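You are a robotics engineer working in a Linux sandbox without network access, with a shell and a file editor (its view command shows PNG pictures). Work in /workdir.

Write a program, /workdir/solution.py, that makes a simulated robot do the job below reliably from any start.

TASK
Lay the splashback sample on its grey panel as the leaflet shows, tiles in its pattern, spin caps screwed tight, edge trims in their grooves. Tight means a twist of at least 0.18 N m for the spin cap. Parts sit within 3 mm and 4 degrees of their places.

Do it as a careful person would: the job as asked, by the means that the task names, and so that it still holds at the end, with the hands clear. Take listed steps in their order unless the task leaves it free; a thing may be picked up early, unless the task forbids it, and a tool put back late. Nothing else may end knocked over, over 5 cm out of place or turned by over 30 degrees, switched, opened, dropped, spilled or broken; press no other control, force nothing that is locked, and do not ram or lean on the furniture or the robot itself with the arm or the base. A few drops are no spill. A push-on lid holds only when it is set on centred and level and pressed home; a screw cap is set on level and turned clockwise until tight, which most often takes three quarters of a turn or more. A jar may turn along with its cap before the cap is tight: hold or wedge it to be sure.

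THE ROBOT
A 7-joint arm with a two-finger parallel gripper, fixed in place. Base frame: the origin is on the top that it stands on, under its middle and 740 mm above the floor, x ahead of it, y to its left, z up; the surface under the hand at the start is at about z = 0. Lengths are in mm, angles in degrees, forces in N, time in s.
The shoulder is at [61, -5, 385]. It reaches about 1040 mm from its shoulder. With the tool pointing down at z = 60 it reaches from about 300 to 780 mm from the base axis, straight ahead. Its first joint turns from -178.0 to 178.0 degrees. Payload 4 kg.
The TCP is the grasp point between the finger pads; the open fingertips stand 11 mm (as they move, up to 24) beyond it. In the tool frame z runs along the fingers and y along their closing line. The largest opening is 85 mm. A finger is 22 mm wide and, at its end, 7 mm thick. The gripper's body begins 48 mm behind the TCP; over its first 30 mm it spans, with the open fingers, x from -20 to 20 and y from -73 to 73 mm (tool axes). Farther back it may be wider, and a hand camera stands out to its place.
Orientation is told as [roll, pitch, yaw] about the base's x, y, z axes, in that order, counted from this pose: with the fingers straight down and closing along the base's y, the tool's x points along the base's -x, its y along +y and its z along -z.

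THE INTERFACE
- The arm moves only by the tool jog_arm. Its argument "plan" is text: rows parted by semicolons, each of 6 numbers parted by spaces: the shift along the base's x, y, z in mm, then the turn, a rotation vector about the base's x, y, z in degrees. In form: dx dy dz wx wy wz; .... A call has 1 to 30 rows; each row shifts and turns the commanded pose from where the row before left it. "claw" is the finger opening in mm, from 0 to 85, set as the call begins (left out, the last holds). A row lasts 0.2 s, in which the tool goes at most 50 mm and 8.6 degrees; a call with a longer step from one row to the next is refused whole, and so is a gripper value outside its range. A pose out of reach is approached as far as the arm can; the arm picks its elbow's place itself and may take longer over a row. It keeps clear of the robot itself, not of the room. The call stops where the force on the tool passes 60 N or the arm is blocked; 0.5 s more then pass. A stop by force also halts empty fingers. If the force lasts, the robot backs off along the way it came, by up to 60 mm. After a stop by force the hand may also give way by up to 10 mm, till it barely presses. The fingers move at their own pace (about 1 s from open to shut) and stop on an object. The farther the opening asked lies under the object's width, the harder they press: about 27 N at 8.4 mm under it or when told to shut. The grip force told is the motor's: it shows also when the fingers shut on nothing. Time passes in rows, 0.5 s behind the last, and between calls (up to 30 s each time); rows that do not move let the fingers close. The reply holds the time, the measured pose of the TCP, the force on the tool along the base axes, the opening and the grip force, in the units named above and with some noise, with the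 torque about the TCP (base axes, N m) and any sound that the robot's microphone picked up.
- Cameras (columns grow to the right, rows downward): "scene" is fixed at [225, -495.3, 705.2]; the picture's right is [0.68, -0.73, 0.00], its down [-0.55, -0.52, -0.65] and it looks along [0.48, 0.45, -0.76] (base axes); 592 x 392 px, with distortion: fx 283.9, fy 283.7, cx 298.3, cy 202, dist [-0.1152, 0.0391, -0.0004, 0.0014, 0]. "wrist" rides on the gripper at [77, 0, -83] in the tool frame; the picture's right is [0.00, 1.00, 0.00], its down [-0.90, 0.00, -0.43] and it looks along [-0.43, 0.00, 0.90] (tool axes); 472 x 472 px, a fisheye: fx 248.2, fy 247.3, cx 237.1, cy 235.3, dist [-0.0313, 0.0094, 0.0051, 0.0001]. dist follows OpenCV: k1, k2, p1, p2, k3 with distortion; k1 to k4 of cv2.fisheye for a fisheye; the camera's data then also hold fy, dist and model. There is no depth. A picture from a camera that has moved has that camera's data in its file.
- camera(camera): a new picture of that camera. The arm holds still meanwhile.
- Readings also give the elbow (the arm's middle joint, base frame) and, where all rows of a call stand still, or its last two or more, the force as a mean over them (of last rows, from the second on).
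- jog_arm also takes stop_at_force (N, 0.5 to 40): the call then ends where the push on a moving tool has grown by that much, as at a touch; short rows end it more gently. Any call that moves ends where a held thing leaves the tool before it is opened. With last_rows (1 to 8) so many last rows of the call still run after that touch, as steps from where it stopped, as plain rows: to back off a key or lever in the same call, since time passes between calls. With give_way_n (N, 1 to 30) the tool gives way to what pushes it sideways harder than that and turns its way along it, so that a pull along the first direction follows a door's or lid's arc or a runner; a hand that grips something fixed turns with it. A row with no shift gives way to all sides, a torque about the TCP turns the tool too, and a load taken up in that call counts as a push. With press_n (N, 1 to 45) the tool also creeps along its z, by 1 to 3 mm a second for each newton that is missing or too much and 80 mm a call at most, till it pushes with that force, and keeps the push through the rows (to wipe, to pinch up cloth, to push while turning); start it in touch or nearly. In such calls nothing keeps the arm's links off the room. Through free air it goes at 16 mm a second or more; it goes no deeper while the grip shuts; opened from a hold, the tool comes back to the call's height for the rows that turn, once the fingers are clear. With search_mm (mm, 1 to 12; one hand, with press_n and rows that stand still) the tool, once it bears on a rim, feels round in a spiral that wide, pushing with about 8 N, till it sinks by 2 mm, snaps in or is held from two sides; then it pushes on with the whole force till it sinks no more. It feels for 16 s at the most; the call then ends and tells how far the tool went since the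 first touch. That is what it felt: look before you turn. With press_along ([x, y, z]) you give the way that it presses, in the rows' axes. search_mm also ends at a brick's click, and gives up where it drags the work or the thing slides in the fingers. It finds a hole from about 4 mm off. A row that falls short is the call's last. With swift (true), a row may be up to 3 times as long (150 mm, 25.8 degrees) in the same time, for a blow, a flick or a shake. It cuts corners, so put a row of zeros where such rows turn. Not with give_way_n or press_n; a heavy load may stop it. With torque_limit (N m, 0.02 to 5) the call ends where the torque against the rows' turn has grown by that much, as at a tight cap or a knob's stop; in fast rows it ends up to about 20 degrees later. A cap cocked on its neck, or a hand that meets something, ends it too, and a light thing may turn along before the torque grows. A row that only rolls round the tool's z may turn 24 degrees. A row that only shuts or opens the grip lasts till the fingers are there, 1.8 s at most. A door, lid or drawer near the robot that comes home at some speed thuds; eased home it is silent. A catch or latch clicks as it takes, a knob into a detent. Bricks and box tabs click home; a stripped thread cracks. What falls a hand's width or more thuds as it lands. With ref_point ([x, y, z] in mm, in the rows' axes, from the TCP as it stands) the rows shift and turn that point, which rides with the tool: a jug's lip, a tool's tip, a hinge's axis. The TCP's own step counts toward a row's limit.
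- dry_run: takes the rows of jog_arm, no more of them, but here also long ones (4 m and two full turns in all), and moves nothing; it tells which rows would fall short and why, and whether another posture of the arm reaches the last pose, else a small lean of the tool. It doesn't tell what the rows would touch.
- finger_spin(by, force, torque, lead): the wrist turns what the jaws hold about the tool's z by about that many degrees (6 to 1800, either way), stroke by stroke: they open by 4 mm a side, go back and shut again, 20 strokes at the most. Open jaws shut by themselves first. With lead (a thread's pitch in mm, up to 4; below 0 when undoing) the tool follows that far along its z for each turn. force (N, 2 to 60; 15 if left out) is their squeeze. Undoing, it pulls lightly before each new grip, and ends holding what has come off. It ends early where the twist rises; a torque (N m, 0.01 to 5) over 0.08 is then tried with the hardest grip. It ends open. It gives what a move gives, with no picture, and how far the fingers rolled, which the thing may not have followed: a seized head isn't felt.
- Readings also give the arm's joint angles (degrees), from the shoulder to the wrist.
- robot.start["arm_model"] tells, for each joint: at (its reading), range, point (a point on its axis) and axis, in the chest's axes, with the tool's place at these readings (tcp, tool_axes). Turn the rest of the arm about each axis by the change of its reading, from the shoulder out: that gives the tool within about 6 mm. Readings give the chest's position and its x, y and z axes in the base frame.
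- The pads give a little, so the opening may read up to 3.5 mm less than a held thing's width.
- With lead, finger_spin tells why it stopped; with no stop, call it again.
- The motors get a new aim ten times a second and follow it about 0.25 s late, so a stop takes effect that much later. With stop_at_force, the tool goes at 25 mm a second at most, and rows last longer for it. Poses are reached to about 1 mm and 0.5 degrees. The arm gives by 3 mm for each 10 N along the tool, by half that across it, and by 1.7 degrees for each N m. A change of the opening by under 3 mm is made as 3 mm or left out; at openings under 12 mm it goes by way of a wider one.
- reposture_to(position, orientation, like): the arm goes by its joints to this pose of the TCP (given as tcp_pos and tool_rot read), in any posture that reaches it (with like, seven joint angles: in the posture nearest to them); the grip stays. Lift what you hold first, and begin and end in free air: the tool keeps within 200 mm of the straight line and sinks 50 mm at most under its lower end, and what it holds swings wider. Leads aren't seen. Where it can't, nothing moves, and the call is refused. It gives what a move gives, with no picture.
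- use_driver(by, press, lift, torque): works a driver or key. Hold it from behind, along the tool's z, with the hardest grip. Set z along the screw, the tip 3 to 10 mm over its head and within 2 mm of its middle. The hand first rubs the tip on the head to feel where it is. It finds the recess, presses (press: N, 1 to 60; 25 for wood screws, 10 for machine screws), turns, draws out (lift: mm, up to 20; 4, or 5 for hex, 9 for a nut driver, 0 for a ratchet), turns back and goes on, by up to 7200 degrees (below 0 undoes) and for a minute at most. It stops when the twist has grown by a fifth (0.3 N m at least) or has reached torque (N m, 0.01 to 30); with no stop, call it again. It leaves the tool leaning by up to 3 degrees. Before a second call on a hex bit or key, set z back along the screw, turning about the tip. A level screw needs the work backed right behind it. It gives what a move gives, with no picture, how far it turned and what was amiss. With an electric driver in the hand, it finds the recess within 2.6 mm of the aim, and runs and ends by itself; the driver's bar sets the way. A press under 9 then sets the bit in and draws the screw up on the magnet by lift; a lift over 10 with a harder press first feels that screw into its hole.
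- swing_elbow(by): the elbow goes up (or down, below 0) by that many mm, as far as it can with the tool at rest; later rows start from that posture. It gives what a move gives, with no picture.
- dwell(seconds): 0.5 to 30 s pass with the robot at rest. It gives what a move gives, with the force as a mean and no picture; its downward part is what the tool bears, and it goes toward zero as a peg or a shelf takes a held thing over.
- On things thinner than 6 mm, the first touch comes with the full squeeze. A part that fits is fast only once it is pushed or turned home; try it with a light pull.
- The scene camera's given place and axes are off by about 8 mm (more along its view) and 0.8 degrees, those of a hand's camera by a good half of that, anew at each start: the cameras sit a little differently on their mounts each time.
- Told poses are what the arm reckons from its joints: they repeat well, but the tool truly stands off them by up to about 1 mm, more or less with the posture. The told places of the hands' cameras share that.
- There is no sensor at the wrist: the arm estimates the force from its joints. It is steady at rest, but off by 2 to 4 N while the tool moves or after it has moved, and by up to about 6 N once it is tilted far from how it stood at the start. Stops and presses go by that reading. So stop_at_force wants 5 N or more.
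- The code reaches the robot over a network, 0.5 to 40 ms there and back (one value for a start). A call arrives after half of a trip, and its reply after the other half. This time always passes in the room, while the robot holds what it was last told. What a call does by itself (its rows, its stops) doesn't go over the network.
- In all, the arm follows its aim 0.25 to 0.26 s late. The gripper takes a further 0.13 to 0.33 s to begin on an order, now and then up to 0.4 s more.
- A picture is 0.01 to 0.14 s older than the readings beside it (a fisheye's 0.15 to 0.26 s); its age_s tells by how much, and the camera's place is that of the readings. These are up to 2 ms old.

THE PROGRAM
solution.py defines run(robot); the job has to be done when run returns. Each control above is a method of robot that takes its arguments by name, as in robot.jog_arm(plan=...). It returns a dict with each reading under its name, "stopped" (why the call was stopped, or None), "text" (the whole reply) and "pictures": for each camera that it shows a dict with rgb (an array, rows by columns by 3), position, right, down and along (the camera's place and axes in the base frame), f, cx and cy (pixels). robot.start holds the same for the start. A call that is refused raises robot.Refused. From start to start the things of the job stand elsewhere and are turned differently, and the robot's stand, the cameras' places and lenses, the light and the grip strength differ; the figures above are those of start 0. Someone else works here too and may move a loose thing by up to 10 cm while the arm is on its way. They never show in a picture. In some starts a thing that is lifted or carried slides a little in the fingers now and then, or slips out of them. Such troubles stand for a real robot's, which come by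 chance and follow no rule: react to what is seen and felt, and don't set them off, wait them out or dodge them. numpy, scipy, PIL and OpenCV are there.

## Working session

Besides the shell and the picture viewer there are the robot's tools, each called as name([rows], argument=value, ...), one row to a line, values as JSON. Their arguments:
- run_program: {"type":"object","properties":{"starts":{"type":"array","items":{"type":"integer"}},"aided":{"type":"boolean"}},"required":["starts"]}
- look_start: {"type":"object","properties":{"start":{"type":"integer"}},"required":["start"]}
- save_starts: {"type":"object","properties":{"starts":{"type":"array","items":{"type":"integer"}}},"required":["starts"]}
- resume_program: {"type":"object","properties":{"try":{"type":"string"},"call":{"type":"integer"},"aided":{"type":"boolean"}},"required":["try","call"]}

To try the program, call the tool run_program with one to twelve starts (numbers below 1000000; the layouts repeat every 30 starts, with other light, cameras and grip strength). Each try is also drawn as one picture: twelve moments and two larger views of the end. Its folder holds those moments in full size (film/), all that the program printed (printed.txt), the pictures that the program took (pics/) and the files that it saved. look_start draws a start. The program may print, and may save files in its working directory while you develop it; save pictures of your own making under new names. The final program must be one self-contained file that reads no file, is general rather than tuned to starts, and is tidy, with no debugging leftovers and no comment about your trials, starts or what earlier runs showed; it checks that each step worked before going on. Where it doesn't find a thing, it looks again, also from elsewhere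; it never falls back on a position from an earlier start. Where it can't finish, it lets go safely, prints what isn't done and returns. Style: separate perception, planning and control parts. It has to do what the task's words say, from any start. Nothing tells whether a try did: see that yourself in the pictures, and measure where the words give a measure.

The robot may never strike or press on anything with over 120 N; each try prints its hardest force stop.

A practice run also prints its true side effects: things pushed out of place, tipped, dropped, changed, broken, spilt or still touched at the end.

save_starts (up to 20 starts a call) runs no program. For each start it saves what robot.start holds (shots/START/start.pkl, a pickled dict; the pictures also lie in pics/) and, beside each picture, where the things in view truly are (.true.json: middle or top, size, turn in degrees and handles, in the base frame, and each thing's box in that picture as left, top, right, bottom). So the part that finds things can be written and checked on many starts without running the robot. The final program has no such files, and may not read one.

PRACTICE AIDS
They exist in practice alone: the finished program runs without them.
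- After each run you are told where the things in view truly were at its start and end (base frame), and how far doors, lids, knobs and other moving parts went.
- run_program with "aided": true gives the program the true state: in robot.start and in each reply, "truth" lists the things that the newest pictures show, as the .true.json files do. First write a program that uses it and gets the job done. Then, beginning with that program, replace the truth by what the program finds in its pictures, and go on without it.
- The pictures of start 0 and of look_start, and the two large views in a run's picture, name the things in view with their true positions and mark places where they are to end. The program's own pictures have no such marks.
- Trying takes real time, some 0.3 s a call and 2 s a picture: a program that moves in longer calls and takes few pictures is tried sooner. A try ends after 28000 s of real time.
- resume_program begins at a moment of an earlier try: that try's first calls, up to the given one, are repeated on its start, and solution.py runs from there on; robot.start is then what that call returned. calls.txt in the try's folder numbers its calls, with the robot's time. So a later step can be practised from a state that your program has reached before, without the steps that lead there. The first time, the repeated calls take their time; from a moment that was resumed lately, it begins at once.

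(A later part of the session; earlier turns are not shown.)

```bash
cd /workdir && cat src/a_head.py src/b_shapes.py src/f_room.py
```

```text
"""Lay the splashback sample: posts, three rows of tiles, spin caps, edge trims.

Lengths are in mm, angles in degrees, poses are 4 x 4 matrices in the base frame.
The file has five parts: geometry, perception, planning, control and the job itself.
"""
import collections
import functools
import itertools

import cv2
import numpy as np
from scipy import ndimage
from scipy.optimize import least_squares, linear_sum_assignment
from scipy.spatial.transform import Rotation

# ======================================================================== geometry

X, Y, Z = np.eye(3)
TOOL_DOWN = np.diag([-1.0, 1.0, -1.0])


def unit(v):
    v = np.asarray(v, float)
    return v / (np.linalg.norm(v, axis=-1, keepdims=True) + 1e-12)


def turn(axis, degrees=1.0):
    """Rotation matrix for the rotation vector axis * degrees."""
    return Rotation.from_rotvec(np.asarray(axis, float) * degrees, degrees=True).as_matrix()


def turn_vector(R):
    return Rotation.from_matrix(R).as_rotvec(degrees=True)


def pose(p=(0, 0, 0), R=np.eye(3)):
    T = np.eye(4)
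    T[:3, :3], T[:3, 3] = R, p
    return T


def flat_pose(x, y, z, yaw):
    return pose((x, y, z), turn(Z, yaw))


def inverse(T):
    return pose(-T[:3, :3].T @ T[:3, 3], T[:3, :3].T)


def apply(T, points):
    return np.asarray(points, float) @ T[:3, :3].T + T[:3, 3]


def shifted(T, d):
    """The pose moved along the base axes."""
    return pose(T[:3, 3] + d, T[:3, :3])


def yaw_of(T):
    return np.degrees(np.arctan2(T[1, 0], T[0, 0]))


def tilt_of(T):
    return np.degrees(np.arccos(np.clip(T[2, 2], -1, 1)))


def difference(A, B):
    """Shift and rotation vector, in base axes, that take pose A to pose B."""
    return np.r_[B[:3, 3] - A[:3, 3], turn_vector(B[:3, :3] @ A[:3, :3].T)]


def apart(A, B):
    """Distance and angle between two poses."""
    d = difference(A, B)
    return np.linalg.norm(d[:3]), np.linalg.norm(d[3:])


def between(A, B, share):
    d = difference(A, B) * share
    return pose(A[:3, 3] + d[:3], turn(d[3:]) @ A[:3, :3])


def pointing_down(p, yaw):
    return pose(p, turn(Z, yaw) @ TOOL_DOWN)


def fingertip(gap):
    """How far the fingertips stand beyond the TCP; they swing forward as they shut."""
    return np.sqrt(57.15 ** 2 - (gap / 2 - 5.3) ** 2) - 32.4


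class Box:
    """A box: its pose and half its size."""
    CORNERS = np.array(list(itertools.product((-1, 1), repeat=3)), float)

    def __init__(self, T, half):
        self.T, self.half = T, np.array(half, float)
        reach = np.abs(T[:3, :3]) @ self.half
        self.low, self.high = T[:3, 3] - reach, T[:3, 3] + reach

    @staticmethod
    def span(x, y, z):
        ends = np.array([x, y, z], float)
        return Box(pose(ends.mean(1)), np.abs(ends[:, 1] - ends[:, 0]) / 2)

    @staticmethod
    def bar(a, b, width, thickness):
        """A bar between two points (y, z) of the plane x = 0."""
        d = np.subtract(b, a)
        R = turn(X, -np.degrees(np.arctan2(d[0], d[1])))
        return Box(pose(np.r_[0, np.add(a, b) / 2], R), (width / 2, thickness / 2, np.hypot(*d) / 2 + thickness / 2))

    def moved(self, T):
        return Box(T @ self.T, self.half)

    def grown(self, margin):
        return Box(self.T, self.half + margin)

    def corners(self):
        return apply(self.T, self.CORNERS * self.half)

    def _grid(self, step, bounds):
        ticks = [np.linspace(-1, 1, int(np.ceil(2 * h / step)) + 1) for h in self.half]
        grid = np.stack(np.meshgrid(*ticks), -1).reshape(-1, 3)
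        return apply(self.T, grid[np.sum(np.abs(grid) > 0.999, 1) >= bounds] * self.half)

    def outline(self, step):
        return self._grid(step, 2)

    def surface(self, step):
        return self._grid(step, 1)

    def distance(self, points):
        """Signed distance of the points from the box."""
        d = np.abs((points - self.T[:3, 3]) @ self.T[:3, :3]) - self.half
        return np.linalg.norm(np.maximum(d, 0), axis=-1) + np.minimum(d.max(-1), 0)

    def hides(self, points, eye):
        """Whether the box lies between the eye and each point."""
        local, eye = apply(inverse(self.T), points), apply(inverse(self.T), eye)
        half, ray = self.half - 0.15, eye - local + 1e-9
        a, b = (-half - local) / ray, (half - local) / ray
        return np.maximum(np.minimum(a, b).max(1), 0) < np.minimum(np.maximum(a, b).min(1), 1)


def clearance(points, boxes, enough=30.0):
    """The least distance of the points from the table and the boxes, or `enough` if it is more."""
    least = min(enough, points[:, 2].min())
    low, high = points.min(0), points.max(0)
    for box in boxes:
        margin = max(least, 0)
        if np.all(box.low - margin < high) and np.all(box.high + margin > low):
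            near = points[points[:, 2] < box.high[2] + margin]
            least = min(least, box.distance(near).min(initial=least))
    return least


CAMERA, CAMERA_AXIS = np.array([77.0, 0.0, -83.0]), np.array([-0.43, 0.0, 0.90])     # the hand's camera, in the tool frame


@functools.lru_cache(None)
def hand_boxes(gap):
    """The hand in the tool frame: pads, finger links, body, then the three things fixed to the wrist."""
    tip, y = fingertip(gap), gap / 2
    knuckle = np.array([y + 7.4, tip - 50])
    crank = np.array([65.0 + 3 * (85 - gap) / 85, -92 + 0.27 * (85 - gap)])
    boxes = []
    for s in (1, -1):
        mirror = np.array([s, 1])
        boxes += [Box.span((-11, 11), (s * y, s * (y + 7.3)), (tip - 38, tip)),
                  Box.span((-8, 8), (s * (y + 7), s * (y + 13.5)), (tip - 45, tip - 9)),
                  Box.bar(mirror * knuckle, mirror * (knuckle + [18, -7]), 30, 15),
                  Box.bar(mirror * knuckle, mirror * [12.7, -83], 39, 13),
                  Box.bar(mirror * (knuckle + [18, -7]), mirror * crank, 36, 14)]
    return boxes + [Box.span((-30, 30), (-43, 43), (-100, -68)), Box.span((-39, 39), (-45, 45), (-175, -84)),
                    Box.span((38, 104), (-24, 24), (-122, -72)), Box.span((-60, -38), (-30, 30), (-140, -82)),
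                    Box.span((38, 92), (-48, 48), (-185, -135))]


class Shape:
    """A rigid thing: boxes for its bulk, and points on the edges that a camera can see.

    Each edge point has a direction along the edge, the normals of its two faces, a direction in
    which the picture gets brighter, and one that leads into its first face if that is wide and of
    one colour. The last two are zero where they are not known.
    """

    def __init__(self, name, boxes, step=2.0):
        self.name, self.boxes, self.step = name, boxes, step
        self.hiders, self.bore = boxes, 0.0
        self.edges = np.zeros((0, 6, 3))
        self.rounded = np.zeros(0, bool)
        self.beyond = np.zeros((0, 3))      # points just off its ends, where its colour must stop

    def points(self):
        return np.concatenate([box.surface(5.0) for box in self.boxes])

    def middle(self):
        return (self.points.min(0) + self.points.max(0)) / 2

    def stands_tall(self, T):
        return np.ptp(self.points @ T[2, :3]) > 90

    def skin(self, T):
        """Points well inside the faces that look up when the thing lies at the pose T."""
        axis = np.argmax(np.abs(T[2, :3]))
        up, points = np.eye(3)[axis] * np.sign(T[2, axis]), []
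        for box in self.boxes:
            inner = Box(box.T, np.maximum(box.half - 2.5, 0.01)).surface(max(4.0, box.half.max() / 6))
            height = inner @ up
            points.append(inner[height > height.max() - 0.1] + 2 * up)
        points = np.concatenate(points)
        return apply(T, points[np.hypot(*points[:, :2].T) >= self.bore])

    def resting(self, R, x, y, floor):
        """The pose in which it is turned by R, with its middle over (x, y) and its lowest point on the floor."""
        middle = R @ self.middle
        return pose((x - middle[0], y - middle[1], floor - np.min(self.points @ R[2])), R)

    def line(self, a, b, face=Z, other=Z, brighter=(0, 0, 0), inward=(0, 0, 0), rounded=False):
        a, b = np.array(a, float), np.array(b, float)
        count = max(1, int(round(np.linalg.norm(b - a) / self.step)))
        points = a + np.outer((np.arange(count) + 0.5) / count, b - a)
        rest = np.tile([unit(b - a), face, other, brighter, inward], (count, 1, 1))
        self.edges = np.r_[self.edges, np.concatenate([points[:, None], rest], 1)]
        self.rounded = np.r_[self.rounded, np.full(count, rounded)]

    def rectangle(self, x, y, z, dark=False, plain=False):
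        """The outline of a flat mark, which may be darker than its surroundings, or wide and of one colour."""
        for s, u, v in zip((-1, 1), x, y):
            self.line((u, y[0], z), (u, y[1], z), brighter=dark * s * X, inward=plain * -s * X)
            self.line((x[0], v, z), (x[1], v, z), brighter=dark * s * Y, inward=plain * -s * Y)

    def box_edges(self, box, keep=lambda middle: True, bevel=0.0):
        """The box's edges; with a bevel, the two faces at an edge each end that much short of it."""
        for axis, s, t in itertools.product(range(3), (-1, 1), (-1, 1)):
            along, u, v = np.roll(np.eye(3), -axis, 0) * [[1], [s], [t]]
            middle, reach = box.T[:3, 3] + (u + v) * box.half, along * (box.half - bevel)
            for face, other, inward in ((u, u, v), (v, v, u)) if bevel else ((u, v, u),):
                if keep(middle):
                    self.line(middle - bevel * inward - reach, middle - bevel * inward + reach, face, other)

    def visible(self, eye):
        """The edge points that show from the eye, which is given in the thing's frame."""
        sight = unit(eye - self.edges[:, 0])
        a, b = np.sum(sight * self.edges[:, 2], 1), np.sum(sight * self.edges[:, 3], 1)
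        edges = self.edges.copy()
        edges[a < 0.25, 5] = 0
        edges = edges[np.where(self.rounded, a * b < 0, np.maximum(a, b) > 0.12)]
        for box in self.hiders:
            edges = edges[~box.hides(edges[:, 0], eye)]
        return edges


# The panel's frame lies in its top face: x along it, y from the worktop edge to the leaflet.
# A part's frame lies in the middle of its underside, with z up and x along its length.
PANEL_TOP, TRAY_TOP, POCKET, POCKET_DEPTH = 24.0, 9.0, 27.2, 5.0
PITCH = np.array([104.0, 54.0])
POCKETS = [PITCH * (i, j) / 2 for j in (1, -1) for i in (-1, 1)]
SHORT_GROOVES, LONG_GROOVE, GROOVE_WIDTH = [(-161.1, -0.8), (161.1, -0.8)], (0, 85.9), 4.2
POST_HEIGHT, TILE_HEIGHT, CAP_HEIGHT, TRIM_HEIGHT, TONGUE = 43.0, 10.0, 24.8, 25.0, 5.0
BISCUIT = 3.0                       # a tile's sides are bare up to this height
SHEET = pose(R=turn(X, 60))         # the leaflet's face, from the middle of its foot


def panel_shape():
    shape = Shape("panel", [Box.span((-175, 175), (-105, 105), (-PANEL_TOP, 0))], 3.0)
    ends = np.array([-0.5, 0.5])
    for x, y in POCKETS:
        shape.rectangle(x + POCKET * ends, y + POCKET * ends, 0, dark=True)
    for x, y in SHORT_GROOVES:
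        shape.rectangle(x + GROOVE_WIDTH * ends, y + 136.8 * ends, 0, dark=True)
    shape.rectangle(281.3 * ends, LONG_GROOVE[1] + GROOVE_WIDTH * ends, 0, dark=True)
    shape.rectangle((-55.4, 55.4), (-102.7, -88.2), 0)
    shape.step = 6.0
    shape.rectangle((-175.3, 175.3), (-105, 105.1), 0)
    return shape


def leaflet_shape():
    shape = Shape("leaflet", [], 10.0)
    shape.rectangle((-214.5, 214.5), (0, 305), 0)
    shape.step = 3.0
    shape.rectangle((45, 161), (13, 82.5), 0, dark=True)
    shape.edges = shape.edges @ SHEET[:3, :3].T
    return shape


def post_shape():
    base, arm, tip, half, neck = Box.span((-13, 13), (-13, 13), (0, 4)), 7.0, 5.6, 1.5, POST_HEIGHT - 2.5
    shape = Shape("post", [base, Box.span((-arm, arm), (-half, half), (4, POST_HEIGHT)),
                           Box.span((-half, half), (-arm, arm), (4, POST_HEIGHT))], 1.2)
    shape.hiders = [base] + [Box(box.T, box.half - np.where(box.half > 2, 1.0, 0)) for box in shape.boxes[1:]]
    shape.box_edges(base)
    for u, v in ((X, Y), (Y, X), (-X, Y), (-Y, X)):
        top = Z * POST_HEIGHT
        shape.line(u * tip - v * half + top, u * tip + v * half + top, Z, Z, -u)
        for side in (v, -v):
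            shape.line((u + side) * half + top, u * tip + side * half + top, Z, Z, -side)
            shape.line(u * arm + side * half + Z * 4, u * arm + side * half + Z * neck, u, side)
    return shape


def cap_shape():
    shape = Shape("cap", [Box(flat_pose(0, 0, CAP_HEIGHT / 2, yaw), (13.2, 4.6, CAP_HEIGHT / 2)) for yaw in (0, 45, 90, 135)], 3.0)
    shape.hiders, shape.bore = [], 9.0
    count = 32
    for angle in np.arange(count) * 360 / count:
        out, before, after = (turn(Z, angle + k * 180 / count) @ X for k in (0, -1, 1))
        side = np.cross(Z, out)
        for up, z in ((Z, CAP_HEIGHT), (-Z, 0)):
            shape.line(out * 13.55 - side + Z * z, out * 13.55 + side + Z * z, up, out)
            shape.line(out * 8.4 - side + Z * z, out * 8.4 + side + Z * z, up, up, out)
        shape.line(out * 13.8, out * 13.8 + Z * CAP_HEIGHT, before, after, rounded=True)
    return shape


def tile_shape():
    shape = Shape("tile", [Box.span((-50, 50), (-25, 25), (0, TILE_HEIGHT))], 2.5)
    shape.box_edges(shape.boxes[0], lambda middle: 1 < middle[2] < TILE_HEIGHT - 1, bevel=0.3)
    for out, along in ((X * 49.6, Y * 24.6), (-X * 49.6, Y * 24.6), (Y * 24.6, X * 49.6), (-Y * 24.6, X * 49.6)):
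        for z, face, inward in ((TILE_HEIGHT - 0.15, Z, -out), (BISCUIT, out, 0 * out), (0.15, -Z, -out)):
            middle = out + Z * z + unit(out) * 0.3 * (z < TILE_HEIGHT - 1)
            shape.line(middle - along, middle + along, unit(face), unit(out), inward=unit(inward))
    return shape


def trim_shape(name, length, tongue):
    shape = Shape(name, [Box.span((-length / 2, length / 2), (-6, 6), (TONGUE, TRIM_HEIGHT)),
                         Box.span((-tongue / 2, tongue / 2), (-1.5, 1.5), (0, TONGUE))], 2.5)
    shape.box_edges(shape.boxes[0], bevel=0.35)
    shape.box_edges(shape.boxes[1], lambda middle: middle[2] < TONGUE - 1)
    shape.beyond = np.array([(s * (length / 2 + d), 0, 20) for s in (-1, 1) for d in (7, 12, 17)])
    return shape


def tray_shape(racks):
    shape = Shape("tray", [Box.span((-114.5, 114.5), (-167.5, 167.5), (0, TRAY_TOP))], 4.0)
    shape.box_edges(shape.boxes[0], lambda middle: middle[2] > TRAY_TOP - 1)
    for x, y in racks:      # two rails, and between them the level at which a trim's tongue hangs
        shape.boxes += [Box.span((x - 7.5, x + 7.5), y, (TRAY_TOP, TRAY_TOP + 6)), Box.span((x - 2, x + 2), y, (TRAY_TOP, TRAY_TOP + 1))]
    return shape


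PANEL, LEAFLET, POST, CAP, TILE = panel_shape(), leaflet_shape(), post_shape(), cap_shape(), tile_shape()
SHORT_TRIM, LONG_TRIM = trim_shape("short trim", 156, 136), trim_shape("long trim", 300, 280)
TILE_TRAY, PARTS_TRAY = tray_shape([]), tray_shape([(7, (-10, 110)), (52, (-110, 10)), (97, (-130, 130))])


KIT = {"blue": (TILE, "blue", 3), "green": (TILE, "green", 3), "cream": (TILE, "cream", 3), "cap": (CAP, "red", 4),
< truncated lines 353-429 >
...000, 2000), (0, self.unexplored)))
        return ROBOT_STAND + self.furniture() + self.floors() + self.part_boxes(but) + unknown

    def levels(self, point, reach):
        """The heights of what a thing near the point may rest on."""
        tiles = [box for part in self.parts if part.shape is TILE and tilt_of(part.T) < 2 for box in part.boxes() if box.high[2] < point[2] + 2]
        boxes = [box for box in self.floors() + tiles if box.distance(np.r_[point[:2], box.T[2, 3]]) < reach]
        covered = any(box.grown((-reach, -reach, 1)).distance(np.r_[point[:2], box.high[2]]) < 0 for box in boxes)
        sunk = np.linalg.norm(np.array(POCKETS + SHORT_GROOVES + [LONG_GROOVE]) - apply(inverse(self.panel), point)[:2], axis=1).min() < 8
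        return sorted({round(box.high[2]) for box in boxes} | (set() if covered else {0}) | ({PANEL_TOP - POCKET_DEPTH} if sunk else set()))

    def on_panel(self, part):
        return np.all(np.abs(apply(inverse(self.panel) @ part.T, part.shape.points))[:, :2] < PANEL.boxes[0].half[:2], 1).any()

    def missing(self, kind):
        return KIT[kind][2] - sum(part.kind == kind for part in self.parts)

    def add(self, part, views):
        """Take in a part. If the kit is complete already, it must be a known one that has been moved here from near by."""
        def distance(other):
            return np.linalg.norm(other.middle - part.middle)

        if any(other.kind == part.kind and distance(other) < 15 for other in self.phantoms):
            return False
        if self.missing(part.kind) <= 0:
            stale = [other for other in self.loose(part.kind) if distance(other) < 130 and not any(self.in_sight(other, view) for view in views)]
            if part.score < 0.42 or not stale:
                return False
            self.parts.remove(min(stale, key=distance))
        self.parts.append(part)
        return True

    def in_sight(self, part, view):
        """Whether the picture shows most of the part, from near by and from above."""
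        points, eye = part.shape.skin(part.T), view.pose[:3, 3]
        if part.shape.stands_tall(part.T):
            return np.mean(view.shows(apply(part.T, part.shape.points))) > 0.3 and np.linalg.norm(eye - part.middle) < 300
        hidden = np.any([box.hides(points, eye) for box in self.hiders(part.middle, part)], 0)
        return np.mean(view.shows(points) & ~hidden) > 0.5 and unit(eye - part.middle)[2] > 0.5

    def hiders(self, point, but=None, reach=60):
        near = [box for box in self.part_boxes(but) if box.distance(point) < reach]
        return near + ROBOT_STAND[:1] + self.furniture()[:1]


def attitudes(shape, heading):
    """The ways in which a part may be turned: first the usual ones, then the rare ones."""
    def turned(headings, tips, rolls=(0,)):
        return [turn(Z, a) @ turn(X, b) @ turn(Z, c) for a in headings for b in tips for c in rolls]

    if shape is TILE:
        return turned(heading + np.arange(0, 180, 6), [0]), \
            turned(heading + np.arange(0, 180, 10), (-15, 15)) + turned(heading + np.arange(0, 180, 10), (-12, 12), [90])
    if shape is POST:
        return turned(range(0, 90, 10), [0]), \
            turned(range(0, 360, 12), (99, 85)) + turned(range(0, 360, 20), (25, 60), (0, 30, 60))
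    if shape is CAP:
        return turned([0], [0]), turned(range(0, 180, 12), [90]) + turned(range(0, 360, 30), (25, 60))
    return turned(heading + np.arange(-3, 3.1, 1), (0, 90, -90)), turned(heading + np.arange(-6, 6.1, 1.5), (180, 45, -45, 135, -135))


def seen_through(shape, T, views, room):
    """The share of the panel's marks that show although a thing at the pose T would hide them."""
    found, count = 0.0, 10
    for view in views:
        relative = inverse(view.pose) @ room.panel
        marks = Matches(view, PANEL, relative, 1.5)
        hidden = shape.boxes[0].moved(T).grown(-1).hides(apply(room.panel, marks.points), view.pose[:3, 3])
        found, count = found + np.sum(marks.weight * hidden * (np.abs(marks.errors(relative)) < 0.8)), count + hidden.sum()
    return found / count


def judge(kind, T, views, room, but=None, free=ANY_WAY, reaches=(5, 3, 2, 1.5), stiffness=0.02):
    """Fit a part of that kind near the pose T; returns its pose and a score from its edges and its colour."""
    shape, paint, _ = KIT[kind]
    point = apply(T, shape.middle)
    T, score = fit(shape, T, views, free, reaches, stiffness, room.hiders(point, but, 60 + np.ptp(shape.points[:, 0]) / 2))
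    colour = np.mean(sorted(painted(shape, T, np.zeros((1, 3)), [view], paint)[0] for view in views)[-2:])
    panel = PANEL.boxes[0].moved(shifted(room.panel, -Z * POCKET_DEPTH * (paint == "grey")))
    sunk = -min(clearance(apply(T, shape.points), room.part_boxes(but) + [panel]), 0)
    if "trim" in kind:
        score *= np.clip(1.5 - 2.5 * seen_through(shape, T, views, room), 0, 1)
    glare = 0.3 * (shape is TILE and but is not None)      # a known tile may look white in places
    return T, score * np.clip(colour / 0.8 + glare, 0, 1) * np.clip(1.6 - sunk / 4, 0, 1)


def resting_turn(T):
    """The turn nearest to that of T in which one of the thing's axes is upright."""
    axis = np.argmax(np.abs(T[2, :3]))
    up = T[:3, axis] * np.sign(T[2, axis])
    return turn(unit(np.cross(up, Z)), np.degrees(np.arccos(min(up[2], 1)))) @ T[:3, :3]


def slope_of(T):
    return np.degrees(np.arccos(min(np.abs(T[2, :3]).max(), 1)))


def supported(shape, T, room, but):
    """Whether a thing at the pose T touches other things on all sides of its middle, without sinking into them."""
    points, middle = apply(T, shape.points), apply(T, shape.middle)
    gaps = np.min([points[:, 2]] + [box.distance(points) for box in room.floors() + room.hiders(middle, but, 160)], 0)
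    around = (points[gaps < 2.5] - middle) @ np.array([turn(Z, a) @ X for a in range(0, 360, 30)]).T
    return gaps.min() > -2.5 and around.max(0, initial=-99).min() > -3


def settle(kind, T, score, views, room, but=None, others=()):
    """Parts mostly lie flat on a known level. That is tried near the pose T and near the others, and taken unless T is clearly better."""
    shape, paint, _ = KIT[kind]
    fits = []
    for start in (start for start in (T, *others) if slope_of(start) < (25 if "trim" in kind else 9)):
        middle = apply(start, shape.middle)
        for guess in (shape.resting(resting_turn(start), *middle[:2], level) for level in room.levels(middle, 12)):
            if abs(apply(guess, shape.middle)[2] - middle[2]) < 8:
                flat, flat_score = judge(kind, guess, views, room, but, RISING, (4, 2, 1.5), np.array([0.02, 0.02, 6, 0.02]))
                rise = flat[2, 3] - guess[2, 3]
                fits.append((shifted(flat, -Z * rise), flat_score * np.clip(1.4 - abs(rise) / 4, 0, 1)))
    flat, flat_score = max(fits, key=lambda result: result[1], default=(T, 0))
    if flat_score > (0.85 if slope_of(T) > 3 and supported(shape, T, room, but) else 0.7) * score:
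        T, score = flat, max(score, flat_score)
    if shape is CAP and 10 < tilt_of(T) < 170:      # it has no front: its y is taken to be level
        side = unit(np.cross(Z, T[:3, 2]))
        T = pose(T[:3, 3], np.c_[np.cross(side, T[:3, 2]), side, T[:3, 2]])
    return T, score


def identify(kind, points, views, room):
    """The best pose of a part of that kind that makes a patch of colour, given as points, and its score."""
    shape, paint, _ = KIT[kind]
    middle, heading, (length, _) = main_axis(points)
    views, size = facing(views, middle, 3), np.ptp(shape.points[:, 0])
    along, across = (max(12, abs(size - length) / 2 + 8) if size > 50 else 12), (21 if shape is TILE else 12)
    levels = np.array(room.levels(middle, size / 2 + 8), float)
    shifts = lattice(np.arange(-along, along + 1, 3), np.arange(-across, across + 1, 3 if shape is TILE else 2), levels) @ turn(Z, heading).T
    best = (None, 0.0)
    for turns in attitudes(shape, heading):
        if views and best[1] < 0.5:
            guesses = search(shape, [shape.resting(R, *middle[:2], 0) for R in turns], shifts, views[:2], 5, paint)
            best = max([best] + [judge(kind, T, views, room) for T in guesses], key=lambda result: result[1])
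    return settle(kind, *best, views, room) if best[1] else best


def patches(view, paint, room):
    """The patches of a paint that lie on the bench, each as points on the table's plane."""
    mask = view.paints[paint]
    if paint == "grey":
        outline = view.project(PANEL.boxes[0].moved(room.panel).grown(2).outline(10))
        on_panel = cv2.fillConvexPoly(np.zeros(mask.shape, np.uint8), cv2.convexHull(np.round(outline).astype(np.int32)), 1)
        green = view.rgb[..., 1].astype(np.uint8)
        mask = mask * ((on_panel == 0) | (green > 1.13 * cv2.medianBlur(green, 61)))
    eye, found = view.pose[:3, 3], []
    for pixels in blobs(cv2.morphologyEx(mask, cv2.MORPH_OPEN, np.ones((4, 4), np.uint8)), 40):
        points = view.ground(pixels[::len(pixels) // 400 + 1], 0.0)
        hidden = np.any([box.grown(4).hides(points, eye) for box in ROBOT_STAND + room.furniture()], 0)
        keep = ~hidden & (BENCH.moved(room.leaflet).distance(points) < 0) & (unit(eye - points)[:, 2] > 0.55)
        if keep.mean() > 0.3:
            cut = sample(cv2.erode(view.clear, np.ones((7, 7)), borderValue=0), pixels).min() < 1 or not keep.all()
            found.append((cut, np.linalg.norm(points.mean(0) - eye), points[keep], len(pixels) / len(points), eye))
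    return found


def discover(views, room):
    """Add to the room those parts in the pictures that are not known yet."""
    for paint in ("blue", "green", "red", "cream", "grey"):
        kinds = [kind for kind in KIT if KIT[kind][1] == paint]
        failed = []
        for *_, points, pixels_each, eye in sorted((p for view in views for p in patches(view, paint, room)), key=lambda p: p[:2]):
            while True:
                near = [box.grown(4) for box in room.part_boxes() if box.distance(points).min() < 70]
                points = points[~np.any([box.hides(points, eye) for box in near] + [np.zeros(len(points))], 0)]
                area = len(points) * pixels_each * (np.linalg.norm(points.mean(0) - eye) / 248) ** 2 if len(points) > 8 else 0
                if area < (1200 if KIT[kinds[0]][0] is TILE else 220):
                    break
                floor = room.levels(points.mean(0), 1)[-1]
                raised = eye + (points - eye) * (1 - (floor + 16) / eye[2])
                middle, _, (length, _) = main_axis(raised)
                if sum(np.linalg.norm(middle - other) < 15 for other in failed) > 1:
                    break
                fits = [(kind, *identify(kind, raised, views, room)) for kind in kinds
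                        if paint != "grey" or (length > 70) != (kind == "post") or 55 < length < 110]
                kind, T, score = max(fits, key=lambda result: result[2], default=(None, None, 0))
                if score < SURE or not room.add(Part(kind, T, score), views):
                    failed.append(middle)
                    break


def track(part, views, room, also=()):
    """Bring a part's pose up to date, looking near it and near the poses `also`; returns False if the pictures show that it is no longer there."""
    seen = [view for view in facing(views, part.middle, 4) if room.in_sight(part, view)][:3]
    if not seen:
        return True
    if part.shape.stands_tall(part.T):
        T, score = fit(part.shape, part.T, seen, SLIDING, stiffness=np.array([0.3, 0.3, 3]))
        part.T = T if score >= SURE and apart(T, part.T)[0] < 4 else part.T
        return score >= 0.5 * SURE
    near = [part.T, *also] + search(part.shape, [part.T], lattice(np.arange(-7.5, 8, 1.5), np.arange(-7.5, 8, 1.5), [0]), seen, 1, part.paint)
    T, score = max((judge(part.kind, guess, seen, room, part) for guess in near), key=lambda result: result[1])
    if score < 0.5 and part.shape in (POST, CAP):       # it may have been tipped
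        tipped = [part.T @ pose(R=turn(Z, heading) @ turn(X, tip) @ turn(Z, -heading)) for heading in range(0, 360, 45) for tip in (9, 18)]
        guesses = search(part.shape, tipped, lattice(range(-6, 7, 2), range(-6, 7, 2), (0, 2, 4, 6)), seen, 3)
        T, score = max([(T, score)] + [judge(part.kind, guess, seen, room, part) for guess in guesses], key=lambda result: result[1])
    T, score = settle(part.kind, T, score, seen, room, part, near)
    if score >= SURE and (len(seen) > 1 or score > 1.5 * fit(part.shape, part.T, seen, SLIDING, (1.5,), 50)[1]):
        part.T, part.score = T, score
        return True
    colour = max(painted(part.shape, part.T, np.zeros((1, 3)), [view], part.paint)[0] for view in seen)
    return fit(part.shape, part.T, seen, SLIDING, (2, 1.5))[1] >= 0.8 * SURE or (colour > 0.8 and part.paint != "grey")


def review(views, room):
    """Bring the loose parts up to date with new pictures: forget those that are gone, add those that have come."""
    for part in room.loose():
        if not track(part, views, room):
            room.parts.remove(part)
    discover(views, room)


def track_panel(views, room, hiders=()):
    """The panel's pose as the pictures show it close to where it was, and the score."""
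    hiders = list(hiders) + [box for part in room.loose() if room.on_panel(part) for box in part.boxes()]
    rough, score = fit(room.sample(), room.panel, views, SLIDING, (6, 3, 2), hiders=hiders)
    placed = [box.moved(rough @ inverse(room.panel)) for part in room.parts if part.slot for box in part.boxes()]
    return fit(PANEL, rough, views, RISING, (2, 1.5), np.array([0.5, 0.5, 3, 2]), hiders + placed)[0], score


def refind_panel(views, room):
    """The panel's pose if it may have been moved by up to a hand's width, and the score."""
    shape, poses = room.sample(), [room.panel @ flat_pose(0, 0, 0, yaw) for yaw in np.arange(-36, 37, 1.5)]
    guesses = search(shape, poses, lattice(range(-120, 121, 4), range(-120, 121, 4), [0]), views, 4, points=100)
    return best_fit(shape, [room.panel] + guesses, views, free=SLIDING)


def in_hand(part, grasp, view):
    """The grasp as the picture shows it, and its score. Between the pads a part can only slide and swivel."""
    axes, believed = np.kron(np.eye(2), view.tool[:3, :3].T), view.tool @ inverse(grasp)
    kept = fit(part.shape, believed, [view], axes, (3, 2, 1.5), np.array([1.5, 3, 5, 8, 4, 6]))
    pads = view.tool @ pose(Z * 15)
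    poses = [pads @ pose(R=turn(Y, a)) @ inverse(pads) @ believed for a in range(-42, 43, 3)]
    shifts = lattice(np.arange(-14, 15, 2), [0], np.arange(-4, 15, 2)) @ axes[:3, :3]
    guesses = [believed] + search(part.shape, poses, shifts, [view], 3, part.paint)
    slid = best_fit(part.shape, guesses, [view], free=axes, stiffness=np.array([0.05, 2, 0.05, 5, 0.1, 5]))
    T, score = slid if slid[1] > 1.15 * kept[1] + 0.03 else kept
    return inverse(T) @ view.tool, score
```

```bash
cd /workdir && cat src/r_job.py src/z_run.py
```

```text
# ========================================================================= the job

SURVEY = ((-300, -290), (-430, -130), (-290, -60), (0, -290), (260, -330), (410, -280), (300, -140), (440, -50), (300, 10))
FARTHER = ((-430, -300), (-330, 60), (-120, -150), (120, -150), (130, -320), (540, -170), (300, -440), (-330, -440), (420, 100), (-480, 30))
THREAD, CAP_WIDTH, TWIST = 3.0, 27.3, 0.35      # the cap's pitch and width, and the torque in N m at which its last strokes end
PATIENCE = 20                                   # steps for one place


class Job:
    def __init__(self, robot):
        self.room = Room()
        router = Router(Kinematics(robot.start), self.room)
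        self.planner, self.arm = Planner(router), Arm(robot, router)
        self.slots, self.taken_from = [], None

    # ---- getting to know the bench

    def find_work(self):
        """Find the panel and the leaflet, and read the pattern."""
        arm, room = self.arm, self.room
        arm.follow([shifted(arm.aim, Z * max(0, 340 - arm.aim[2, 3]))], claw=85.0)
        for bearing in (0, 40, -40, 80, -80):
            panel, score = find_panel([arm.look_at(turn(Z, bearing) @ X * 370, 430)])
            if score < SURE:
                continue
            views = []
            for x, y in ((-70, 70), (90, 70), (100, 140), (-20, 0)):
                views.append(arm.look_at(apply(panel, (x, y, -PANEL_TOP)), 400))
                panel, score = calibrate(views, panel)
                if score < SURE:
                    break
                leaflet, score = find_leaflet(views, panel)
                pattern = read_pattern(views, leaflet)
                if len(views) > 1 and score > SURE and pattern:
                    room.panel, room.leaflet, room.unexplored, self.slots = panel, leaflet, 64.0, slots_for(pattern)
                    return
        raise Trouble("the panel and the leaflet were not found")

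    def calibrate(self):
        arm, room = self.arm, self.room
        stations = ((60, 0, 0), (40, -20, -45), (0, 20, -90), (-40, -20, -135), (-60, 0, 180))
        views = [arm.look_at(apply(room.panel, (x, y, 0)), 165, [yaw_of(room.panel) + yaw]) for x, y, yaw in stations]
        room.panel, score = calibrate(views, room.panel)
        arm.optics.grey = chroma(shade(views, apply(room.panel, lattice(range(-140, 141, 10), range(-70, 71, 10), [0]))))
        trace("calibrate", score, difference(np.eye(4), arm.optics.mount), room.panel[:3, 3], yaw_of(room.panel))

    def survey(self):
        arm, room = self.arm, self.room
        heading = yaw_of(room.leaflet)
        views = [arm.look_at(apply(room.leaflet, (x, y, 0)), 270, [heading, heading + 180]) for x, y in SURVEY]
        room.trays = [(shape, find_tray(shape, views, room.leaflet, side)[0]) for shape, side in ((TILE_TRAY, -1), (PARTS_TRAY, 1))]
        review(views, room)
        room.unexplored = 0.0
        trace("survey", {k: room.missing(k) for k in KIT if room.missing(k)})

    def look_around(self, point, height=210.0):
        """Two pictures of the point, from different sides."""
        first = self.arm.look_at(point + Z * 10, height)
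        side = unit(np.cross(Z, point)) * 45
        return [first, self.arm.look_at(point + side * np.sign(side @ (point - first.pose[:3, 3]) + 1e-6), height - 30, [yaw_of(first.tool) + d for d in (90, 270)])]

    def inspect(self):
        """Look at the sample: find the panel if it has been moved, and take note of the parts that are no longer in their places."""
        room = self.room
        views = [self.arm.look_at(apply(room.panel, (x, 0, 0)), 215) for x in (-70, 70, 0)]
        panel, score = track_panel(views, room)
        if score < SURE:
            panel, score = refind_panel(views, room)
            if score < SURE:
                raise Trouble("the panel is not in sight")
        room.move_panel(shifted(panel, Z * (PANEL_TOP - panel[2, 3])))
        for part in [part for part in room.parts if part.slot and part.kind != "cap"]:
            if not (track(part, views, room) and part.slot.holds(part.T, room.panel)):
                trace("DOUBT", part.slot.name, part.slot.offset(part.T, room.panel))
                part.T = room.panel @ part.slot.local
                if not track(part, self.look_around(part.middle, 170), room):
                    trace("GONE", part.slot.name)
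                    room.parts.remove(part)
                elif not part.slot.holds(part.T, room.panel, 1.15):
                    trace("OUT", part.slot.name, part.slot.offset(part.T, room.panel))
                    part.slot = None
            if part.slot:
                part.T = room.panel @ part.slot.local
        review(views, room)

    def find(self, kind):
        """Make sure that a loose part of the kind is known, looking farther and farther from where the hand is."""
        room, here = self.room, self.arm.tool[:3, 3] * (1, 1, 0)
        stations = sorted(apply(room.leaflet, [(x, y, 0) for x, y in SURVEY + FARTHER]), key=lambda point: np.linalg.norm(point - here))
        for point in stations:
            if room.missing(kind) <= 0 or room.loose(kind):
                return
            review(self.look_around(point, 250), room)
        room.phantoms.clear()

    # ---- taking and putting down

    def pick(self, plan):
        """Take the part, after a close look at it; returns the plan as it stands after that look."""
        arm, room, planner, part = self.arm, self.room, self.planner, plan.part
        arm.grip(85)
        views = [] if part.shape.stands_tall(part.T) else [arm.look_at(part.middle, 180, [yaw_of(plan.pick.tool) + 180 + d for d in (45, -45)])]
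        for _ in range(3):
            arm.travel([plan.pick.posture])
            views.append(arm.look())
            before = part.T
            if not (track(part, views[-1:], room) and track(part, views, room)):
                room.parts.remove(part)
                raise Trouble(f"the {part.shape.name} is no longer where it was")
            trace("pick", part.kind, part.middle, tilt_of(part.T), part.score, difference(before, part.T), true_near(part.middle, part.kind.split()[-1]))
            same = planner.transfers(part, planner.picks(part, part.T, arm.joints, [plan.grasp]), plan.goal)
            plan = next(iter(same or planner.transfers(part, planner.picks(part, part.T, arm.joints), plan.goal)), None)
            if not plan:
                raise Trouble(f"the {part.shape.name} cannot be taken as planned")
            if np.abs(plan.pick.posture - arm.joints).max() < 12:
                break
        part.tried.append(plan.grasp)
        arm.grip(plan.pick.opening)
        arm.move(shifted(plan.pick.tool, plan.pick.way))
        arm.feel(-plan.pick.way, 9.0, 5.0)
        if apart(arm.tool, plan.pick.tool)[0] > 3.5:
            raise Trouble(f"the fingers met something on their way to the {part.shape.name}")
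        arm.grip(0)
        if abs(arm.gap - plan.grasp.width) > 2.5:
            if arm.gap < 2 and part.paint == "grey" and room.on_panel(part):
                room.parts.remove(part)
                room.phantoms.append(part)
            raise Trouble(f"the fingers did not shut on the {part.shape.name}")
        room.parts.remove(part)
        arm.part, arm.grasp, self.taken_from, part.tried = part, plan.grasp, part.T, []
        arm.move(shifted(arm.aim, Z * 12), shifted(arm.aim, plan.pick.way + Z * 5), step=8.0)
        return plan

    def sight(self):
        """Look at the held part; returns the picture and whether the part has moved in the fingers."""
        arm, view = self.arm, self.arm.look()
        H, score = in_hand(arm.part, arm.grasp.H, view)
        distance, angle = apart(inverse(H), inverse(arm.grasp.H))
        trace("sight", score, difference(inverse(arm.grasp.H), inverse(H)))
        if score > 0.7 * SURE:
            arm.grasp = arm.grasp._replace(H=H)
        arm.part.T = view.tool @ inverse(arm.grasp.H)
        return view, score > 0.7 * SURE and (distance > 5 or angle > 4)

    def carry(self, goal):
        """Bring the held part to the start of its way down to the goal; returns that transfer and a picture from there."""
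        arm = self.arm
        self.sight()
        for _ in range(3):
            here = Stop(arm.tool, None, arm.joints, arm.gap)
            plans = self.planner.transfers(arm.part, [(0, arm.grasp, here)], goal, 3)
            if not plans:
                break
            arm.travel(plan.place.posture for plan in plans)
            view, moved = self.sight()
            if not moved:
                return min(plans, key=lambda plan: np.abs(plan.place.posture - arm.joints).max()), view
        raise Trouble(f"the {arm.part.shape.name} cannot be put down as it is held")

    def release(self, stop):
        """Let go of the held part where it is and draw back; returns the part."""
        arm, part = self.arm, self.arm.part
        part.T = arm.tool @ inverse(arm.grasp.H)
        self.room.parts.append(part)
        arm.let_go(stop.opening)
        arm.move(shifted(arm.aim, stop.way), step=8.0)
        arm.grip(85)
        return part

    def put_down(self, goal):
        """Set the held part on a free place."""
        arm = self.arm
        plan, _ = self.carry(goal)
        tool = plan.target @ arm.grasp.H
        arm.move(shifted(tool, Z * 20))
        self.sight()
        arm.home_in(shifted(plan.target @ arm.grasp.H, Z * 6))
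        arm.feel(-Z * 9, 6.0, 2.0)
        part = self.release(plan.place)
        part.T = shifted(plan.target, (part.T - plan.target)[:3, 3] * (1, 1, 0))
        trace("put down", part.kind, part.middle, true_near(part.middle))

    def poke(self, stop, way, force, onward=None):
        """From the stop, push along the way with the shut fingertips, and draw back. With `onward`, what they press on is slid that far first."""
        arm = self.arm
        arm.grip(0)
        arm.travel([stop.posture])
        arm.move(shifted(stop.tool, Z * 20))
        arm.home_in(stop.tool)
        arm.feel(way, force, 1.5)
        if onward is not None:
            arm.wipe(onward)
        arm.move(shifted(arm.aim, -way), shifted(arm.aim, stop.way - way), step=8.0)
        arm.grip(85)

    def drag(self, plan):
        """Slide a part to where it can be taken."""
        part, before = plan.part, plan.part.T
        if not track(part, self.look_around(part.middle, 170), self.room) or apart(before, part.T)[0] > 6:
            raise Trouble(f"the {part.shape.name} is no longer where it was")
        self.poke(plan.stop, -Z * 14, 6.0, plan.shift)
        part.T = shifted(part.T, plan.shift)
        trace("dragged", part.kind, plan.shift, part.middle)
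        review(self.look_around(part.middle), self.room)
        trace("after drag", [(p.middle.round(1), true_near(p.middle)) for p in self.room.loose(part.kind)])

    # ---- fitting parts into the sample

    def aim_at(self, slot, view):
        """The panel's pose as the picture shows it. Part and panel are measured in one picture, so that the camera's errors cancel."""
        panel, score = track_panel([view], self.room, [box.grown(1.5) for box in self.arm.part.boxes()])
        trace("panel", score, difference(self.room.panel, panel))
        if score < 0.7 * SURE:
            raise Trouble("the panel is no longer where it was")
        self.room.move_panel(shifted(panel, Z * (PANEL_TOP - panel[2, 3])))
        return self.room.panel

    def insert(self, slot):
        """Fit the held part into its place, and let go of it."""
        arm, room = self.arm, self.room
        plan, view = self.carry(slot.goal(room.panel))
        local = inverse(room.panel) @ plan.target
        self.aim_at(slot, view)
        for x, y, yaw in slot.tries:
            arm.move(shifted(room.panel @ slot.aside @ local @ arm.grasp.H, Z * (slot.entry + 9)))
            view, _ = self.sight()
            target = self.aim_at(slot, view) @ local
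            trace("truth", true_near(arm.part.middle, slot.name.split()[-1]), arm.part.middle)
            seat = plan.goal.tools(target, arm.grasp)
            off = np.r_[(room.panel @ slot.local)[:2, :2] @ (x, y), slot.entry + 3, 0, 0, yaw]
            arm.home_in(nudged(target, off) @ arm.grasp.H)
            arm.feel(Z * (seat[2, 3] - arm.tool[2, 3] - (0 if slot.cell[1] else 2.5)))
            if slot.shape not in (TILE, CAP):
                arm.wiggle_in(3.0 if slot.shape is POST else 2.0)
            height = arm.tool[2, 3] - seat[2, 3]
            self.sight()
            trace("inserted", height, difference(arm.tool, seat), slot.offset(arm.part.T, room.panel))
            if slot.shape is CAP and height < 6:
                arm.move(shifted(arm.aim, Z * (slot.entry + 15)), step=6.0)
                arm.grasp = arm.grasp._replace(H=pose(Z * CAP_HEIGHT, turn(Y, 180)) @ arm.grasp.H)
                raise Trouble("the cap does not catch on the thread: it is upside down")
            if -3.5 < height < slot.slack or (slot.shape is TILE and height < 11 and slot.within_reach(arm.part.T, room.panel)):
                self.check(self.release(plan.place), slot)
                return
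            arm.move(shifted(arm.aim, Z * (slot.entry + 9 - height)), step=6.0)
        raise Trouble(f"the {slot.name} does not go in")

    def check(self, part, slot):
        """Look at a part that has just been let go of in the sample."""
        arm, room = self.arm, self.room
        if slot.shape is CAP:
            self.cap_height(part, slot)
            return
        before = part.T
        part.T = min(lookalikes(part.shape, room.panel @ slot.local), key=lambda T: apart(T, before)[1])
        views = [arm.look(), arm.look_at(part.middle + unit(np.cross(Z, arm.tool[:3, 0])) * 40, 150, [yaw_of(arm.tool) + d for d in (90, 270)])]
        panel, score = track_panel(views, room)
        if score > SURE:
            room.move_panel(shifted(panel, Z * (PANEL_TOP - panel[2, 3])))
        if not track(part, views, room, [before]):
            room.parts.remove(part)
            raise Trouble(f"the {slot.name} is not in its place")
        trace("RESULT", slot.name, part.score, slot.offset(part.T, room.panel), part.middle, true_near(part.middle, slot.name.split()[-1]))

    def align(self, part, slot):
        """Push a tile that lies nearly in its place till it sits well."""
        for _ in range(5):
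            push = slot.within_reach(part.T, self.room.panel) and slot.correction(part.T, self.room.panel)
            stop = push and self.planner.push(part, *push, self.arm.joints)
            trace("nudge", push, stop and lean_of(stop.tool))
            if not stop:
                return
            _, direction, run_up = push
            self.poke(stop, direction * run_up, 16.0 if direction[2] else 8.0)
            self.check(part, slot)

    def cap_height(self, part, slot):
        """How high the cap stands above the tiles, by a picture; its pose is brought up to date."""
        view, seat = self.arm.look(), self.room.panel @ slot.local
        guesses = search(CAP, [seat], lattice((-1.5, 0, 1.5), (-1.5, 0, 1.5), np.arange(-2, slot.entry + 3)), [view], 1, "red")
        T, score = best_fit(CAP, guesses, [view], free=np.eye(6)[:3], stiffness=np.array([1, 1, 0.02]))
        trace("cap", score, T[:3, 3] - seat[:3, 3])
        if score < 0.7 * SURE:
            raise Trouble("the cap is not on its post")
        part.T = T
        return T[2, 3] - seat[2, 3]

    def stroke(self, start, centre, sweep, opening, **limit):
        """Turn the cap by one stroke and go back with open fingers; returns how far it was turned."""
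        def along(angle):
            return flat_pose(*(centre - Z * THREAD * angle / 360), -angle) @ inverse(pose(centre)) @ start

        arm = self.arm
        arm.grip(0)
        if abs(arm.gap - CAP_WIDTH) > 2.5:
            raise Trouble("the fingers did not shut on the cap")
        stopped = arm.follow([along(a) for a in np.linspace(0, sweep, sweep // 6 + 1)[1:]], turn_step=8.0, **limit)
        turned = float(np.clip(-difference(start, arm.aim)[5], 0, sweep - 1)) if stopped else sweep
        trace("stroke", turned, arm.state["torque"])
        arm.grip(opening)
        arm.follow([along(a) for a in np.linspace(turned, 0, int(turned / 7.5) + 2)[1:]], turn_step=8.0)
        return turned

    def tighten(self, part, slot):
        """Turn the cap clockwise till it is down on the tiles, and either resists twice in a row or has been turned well past that."""
        arm, seat = self.arm, self.room.panel @ slot.local
        stop, sweep = self.planner.strokes(seat, arm.joints)
        if not stop:
            raise Trouble("the cap is out of reach for turning")
        arm.grip(stop.opening + 8)
        arm.travel([stop.posture])
        arm.move(shifted(stop.tool, Z * 12))
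        arm.home_in(stop.tool)
        start, centre = arm.aim, seat[:3, 3] + (arm.aim - stop.tool)[:3, 3]
        height = self.cap_height(part, slot)
        for _ in range(6):
            last = height < 6
            left, resisted = 360 * (height + 2.5 if last else min(height - 4, 2 * THREAD)) / THREAD, 0
            while left > 0 and resisted < 2:
                turned = self.stroke(start, centre, sweep, stop.opening, **{"torque_limit": TWIST} if last else {})
                left, resisted = left - turned, resisted + 1 if turned < sweep else 0
            height = self.cap_height(part, slot)
            if last and height < 3:
                arm.grip(stop.opening + 8)
                arm.move(shifted(arm.aim, stop.way))
                part.T = seat
                return
        raise Trouble("the cap does not go down")

    # ---- the job, step by step

    def advance(self, slot):
        """Take one step toward filling the slot."""
        room = self.room
        for part in room.loose(slot.kind):
            if slot.within_reach(part.T, room.panel):
                if slot.shape is CAP:
                    self.tighten(part, slot)
                if slot.shape is TILE:
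                    self.align(part, slot)
                if slot.holds(part.T, room.panel):
                    part.T, part.slot = room.panel @ slot.local, slot
                    return
        self.find(slot.kind)
        plan = self.planner.next_step(slot, self.arm.joints)
        if not plan:
            raise Trouble(f"no {slot.shape.name} was found that can be taken")
        if isinstance(plan, Drag):
            return self.drag(plan)
        trace("plan", plan.cost, "slot" if plan.goal.slot else "park", lean_of(plan.pick.tool), lean_of(plan.place.tool), plan.grasp.width)
        plan = self.pick(plan)
        return self.insert(slot) if plan.goal.slot else self.put_down(plan.goal)

    def free_hand(self):
        """Put down what is held, or else open the fingers, and draw the hand up."""
        arm = self.arm
        if arm.part:
            arm.follow([shifted(arm.aim, Z * max(0, 85 - apply(arm.tool, arm.body)[:, 2].min()))], 10.0)
            self.sight()
            goal = self.planner.unloading(arm.part, arm.grasp, Stop(arm.tool, None, arm.joints, arm.gap))
            self.put_down(goal or Goal([(self.taken_from, 0)], PICK_RISE))
        arm.grip(min(85, arm.gap + 10))
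        arm.follow([shifted(arm.aim, Z * max(0, 110 - arm.tool[2, 3]))], 10.0)
        arm.grip(85)

    def recover(self):
        """After some trouble: free the hand, and see how things now lie around it."""
        point = self.arm.tool[:3, 3] * (1, 1, 0)
        self.free_hand()
        review(self.look_around(point), self.room)
        if PANEL.boxes[0].moved(self.room.panel).distance(point) < 80:
            self.inspect()

    def open_slots(self):
        return [slot for slot in self.slots if not any(part.slot is slot for part in self.room.parts)]

    def work(self):
        self.find_work()
        self.calibrate()
        self.survey()
        self.assemble()

    def assemble(self):
        steps, troubled, inspected = collections.Counter(), False, False
        while self.open_slots() or not inspected:
            slot = next(iter(self.open_slots()), None)
            steps[slot] += 1
            if steps[slot] > PATIENCE:
                raise Trouble("too many tries")
            mark(self, slot)
            try:
                if troubled:
                    troubled = False
                    self.recover()
                elif not slot or (slot.kind == "cap" and slot.name.startswith("far left") and steps[slot] == 1):
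                    self.inspect()
                    inspected = not slot
                else:
                    self.advance(slot)
            except (Trouble, self.arm.robot.Refused) as trouble:
                print(f"{slot.name if slot else 'last look'}: {trouble}")
                trace("TROUBLE", trouble)
                troubled = True

    def finish(self):
        """Leave the hand empty and clear of the work, and tell what is not done."""
        for _ in range(3):
            try:
                self.free_hand()
                break
            except Trouble as trouble:
                print(f"letting go: {trouble}")
        undone = [slot.name for slot in self.open_slots()] if self.slots else ["the whole sample"]
        print("Not done: " + ", ".join(undone) + "." if undone else "The sample is laid.")


def run(robot):
    job = Job(robot)
    try:
        job.work()
    except Trouble as trouble:
        print(f"Giving up: {trouble}.")
    job.finish()
```

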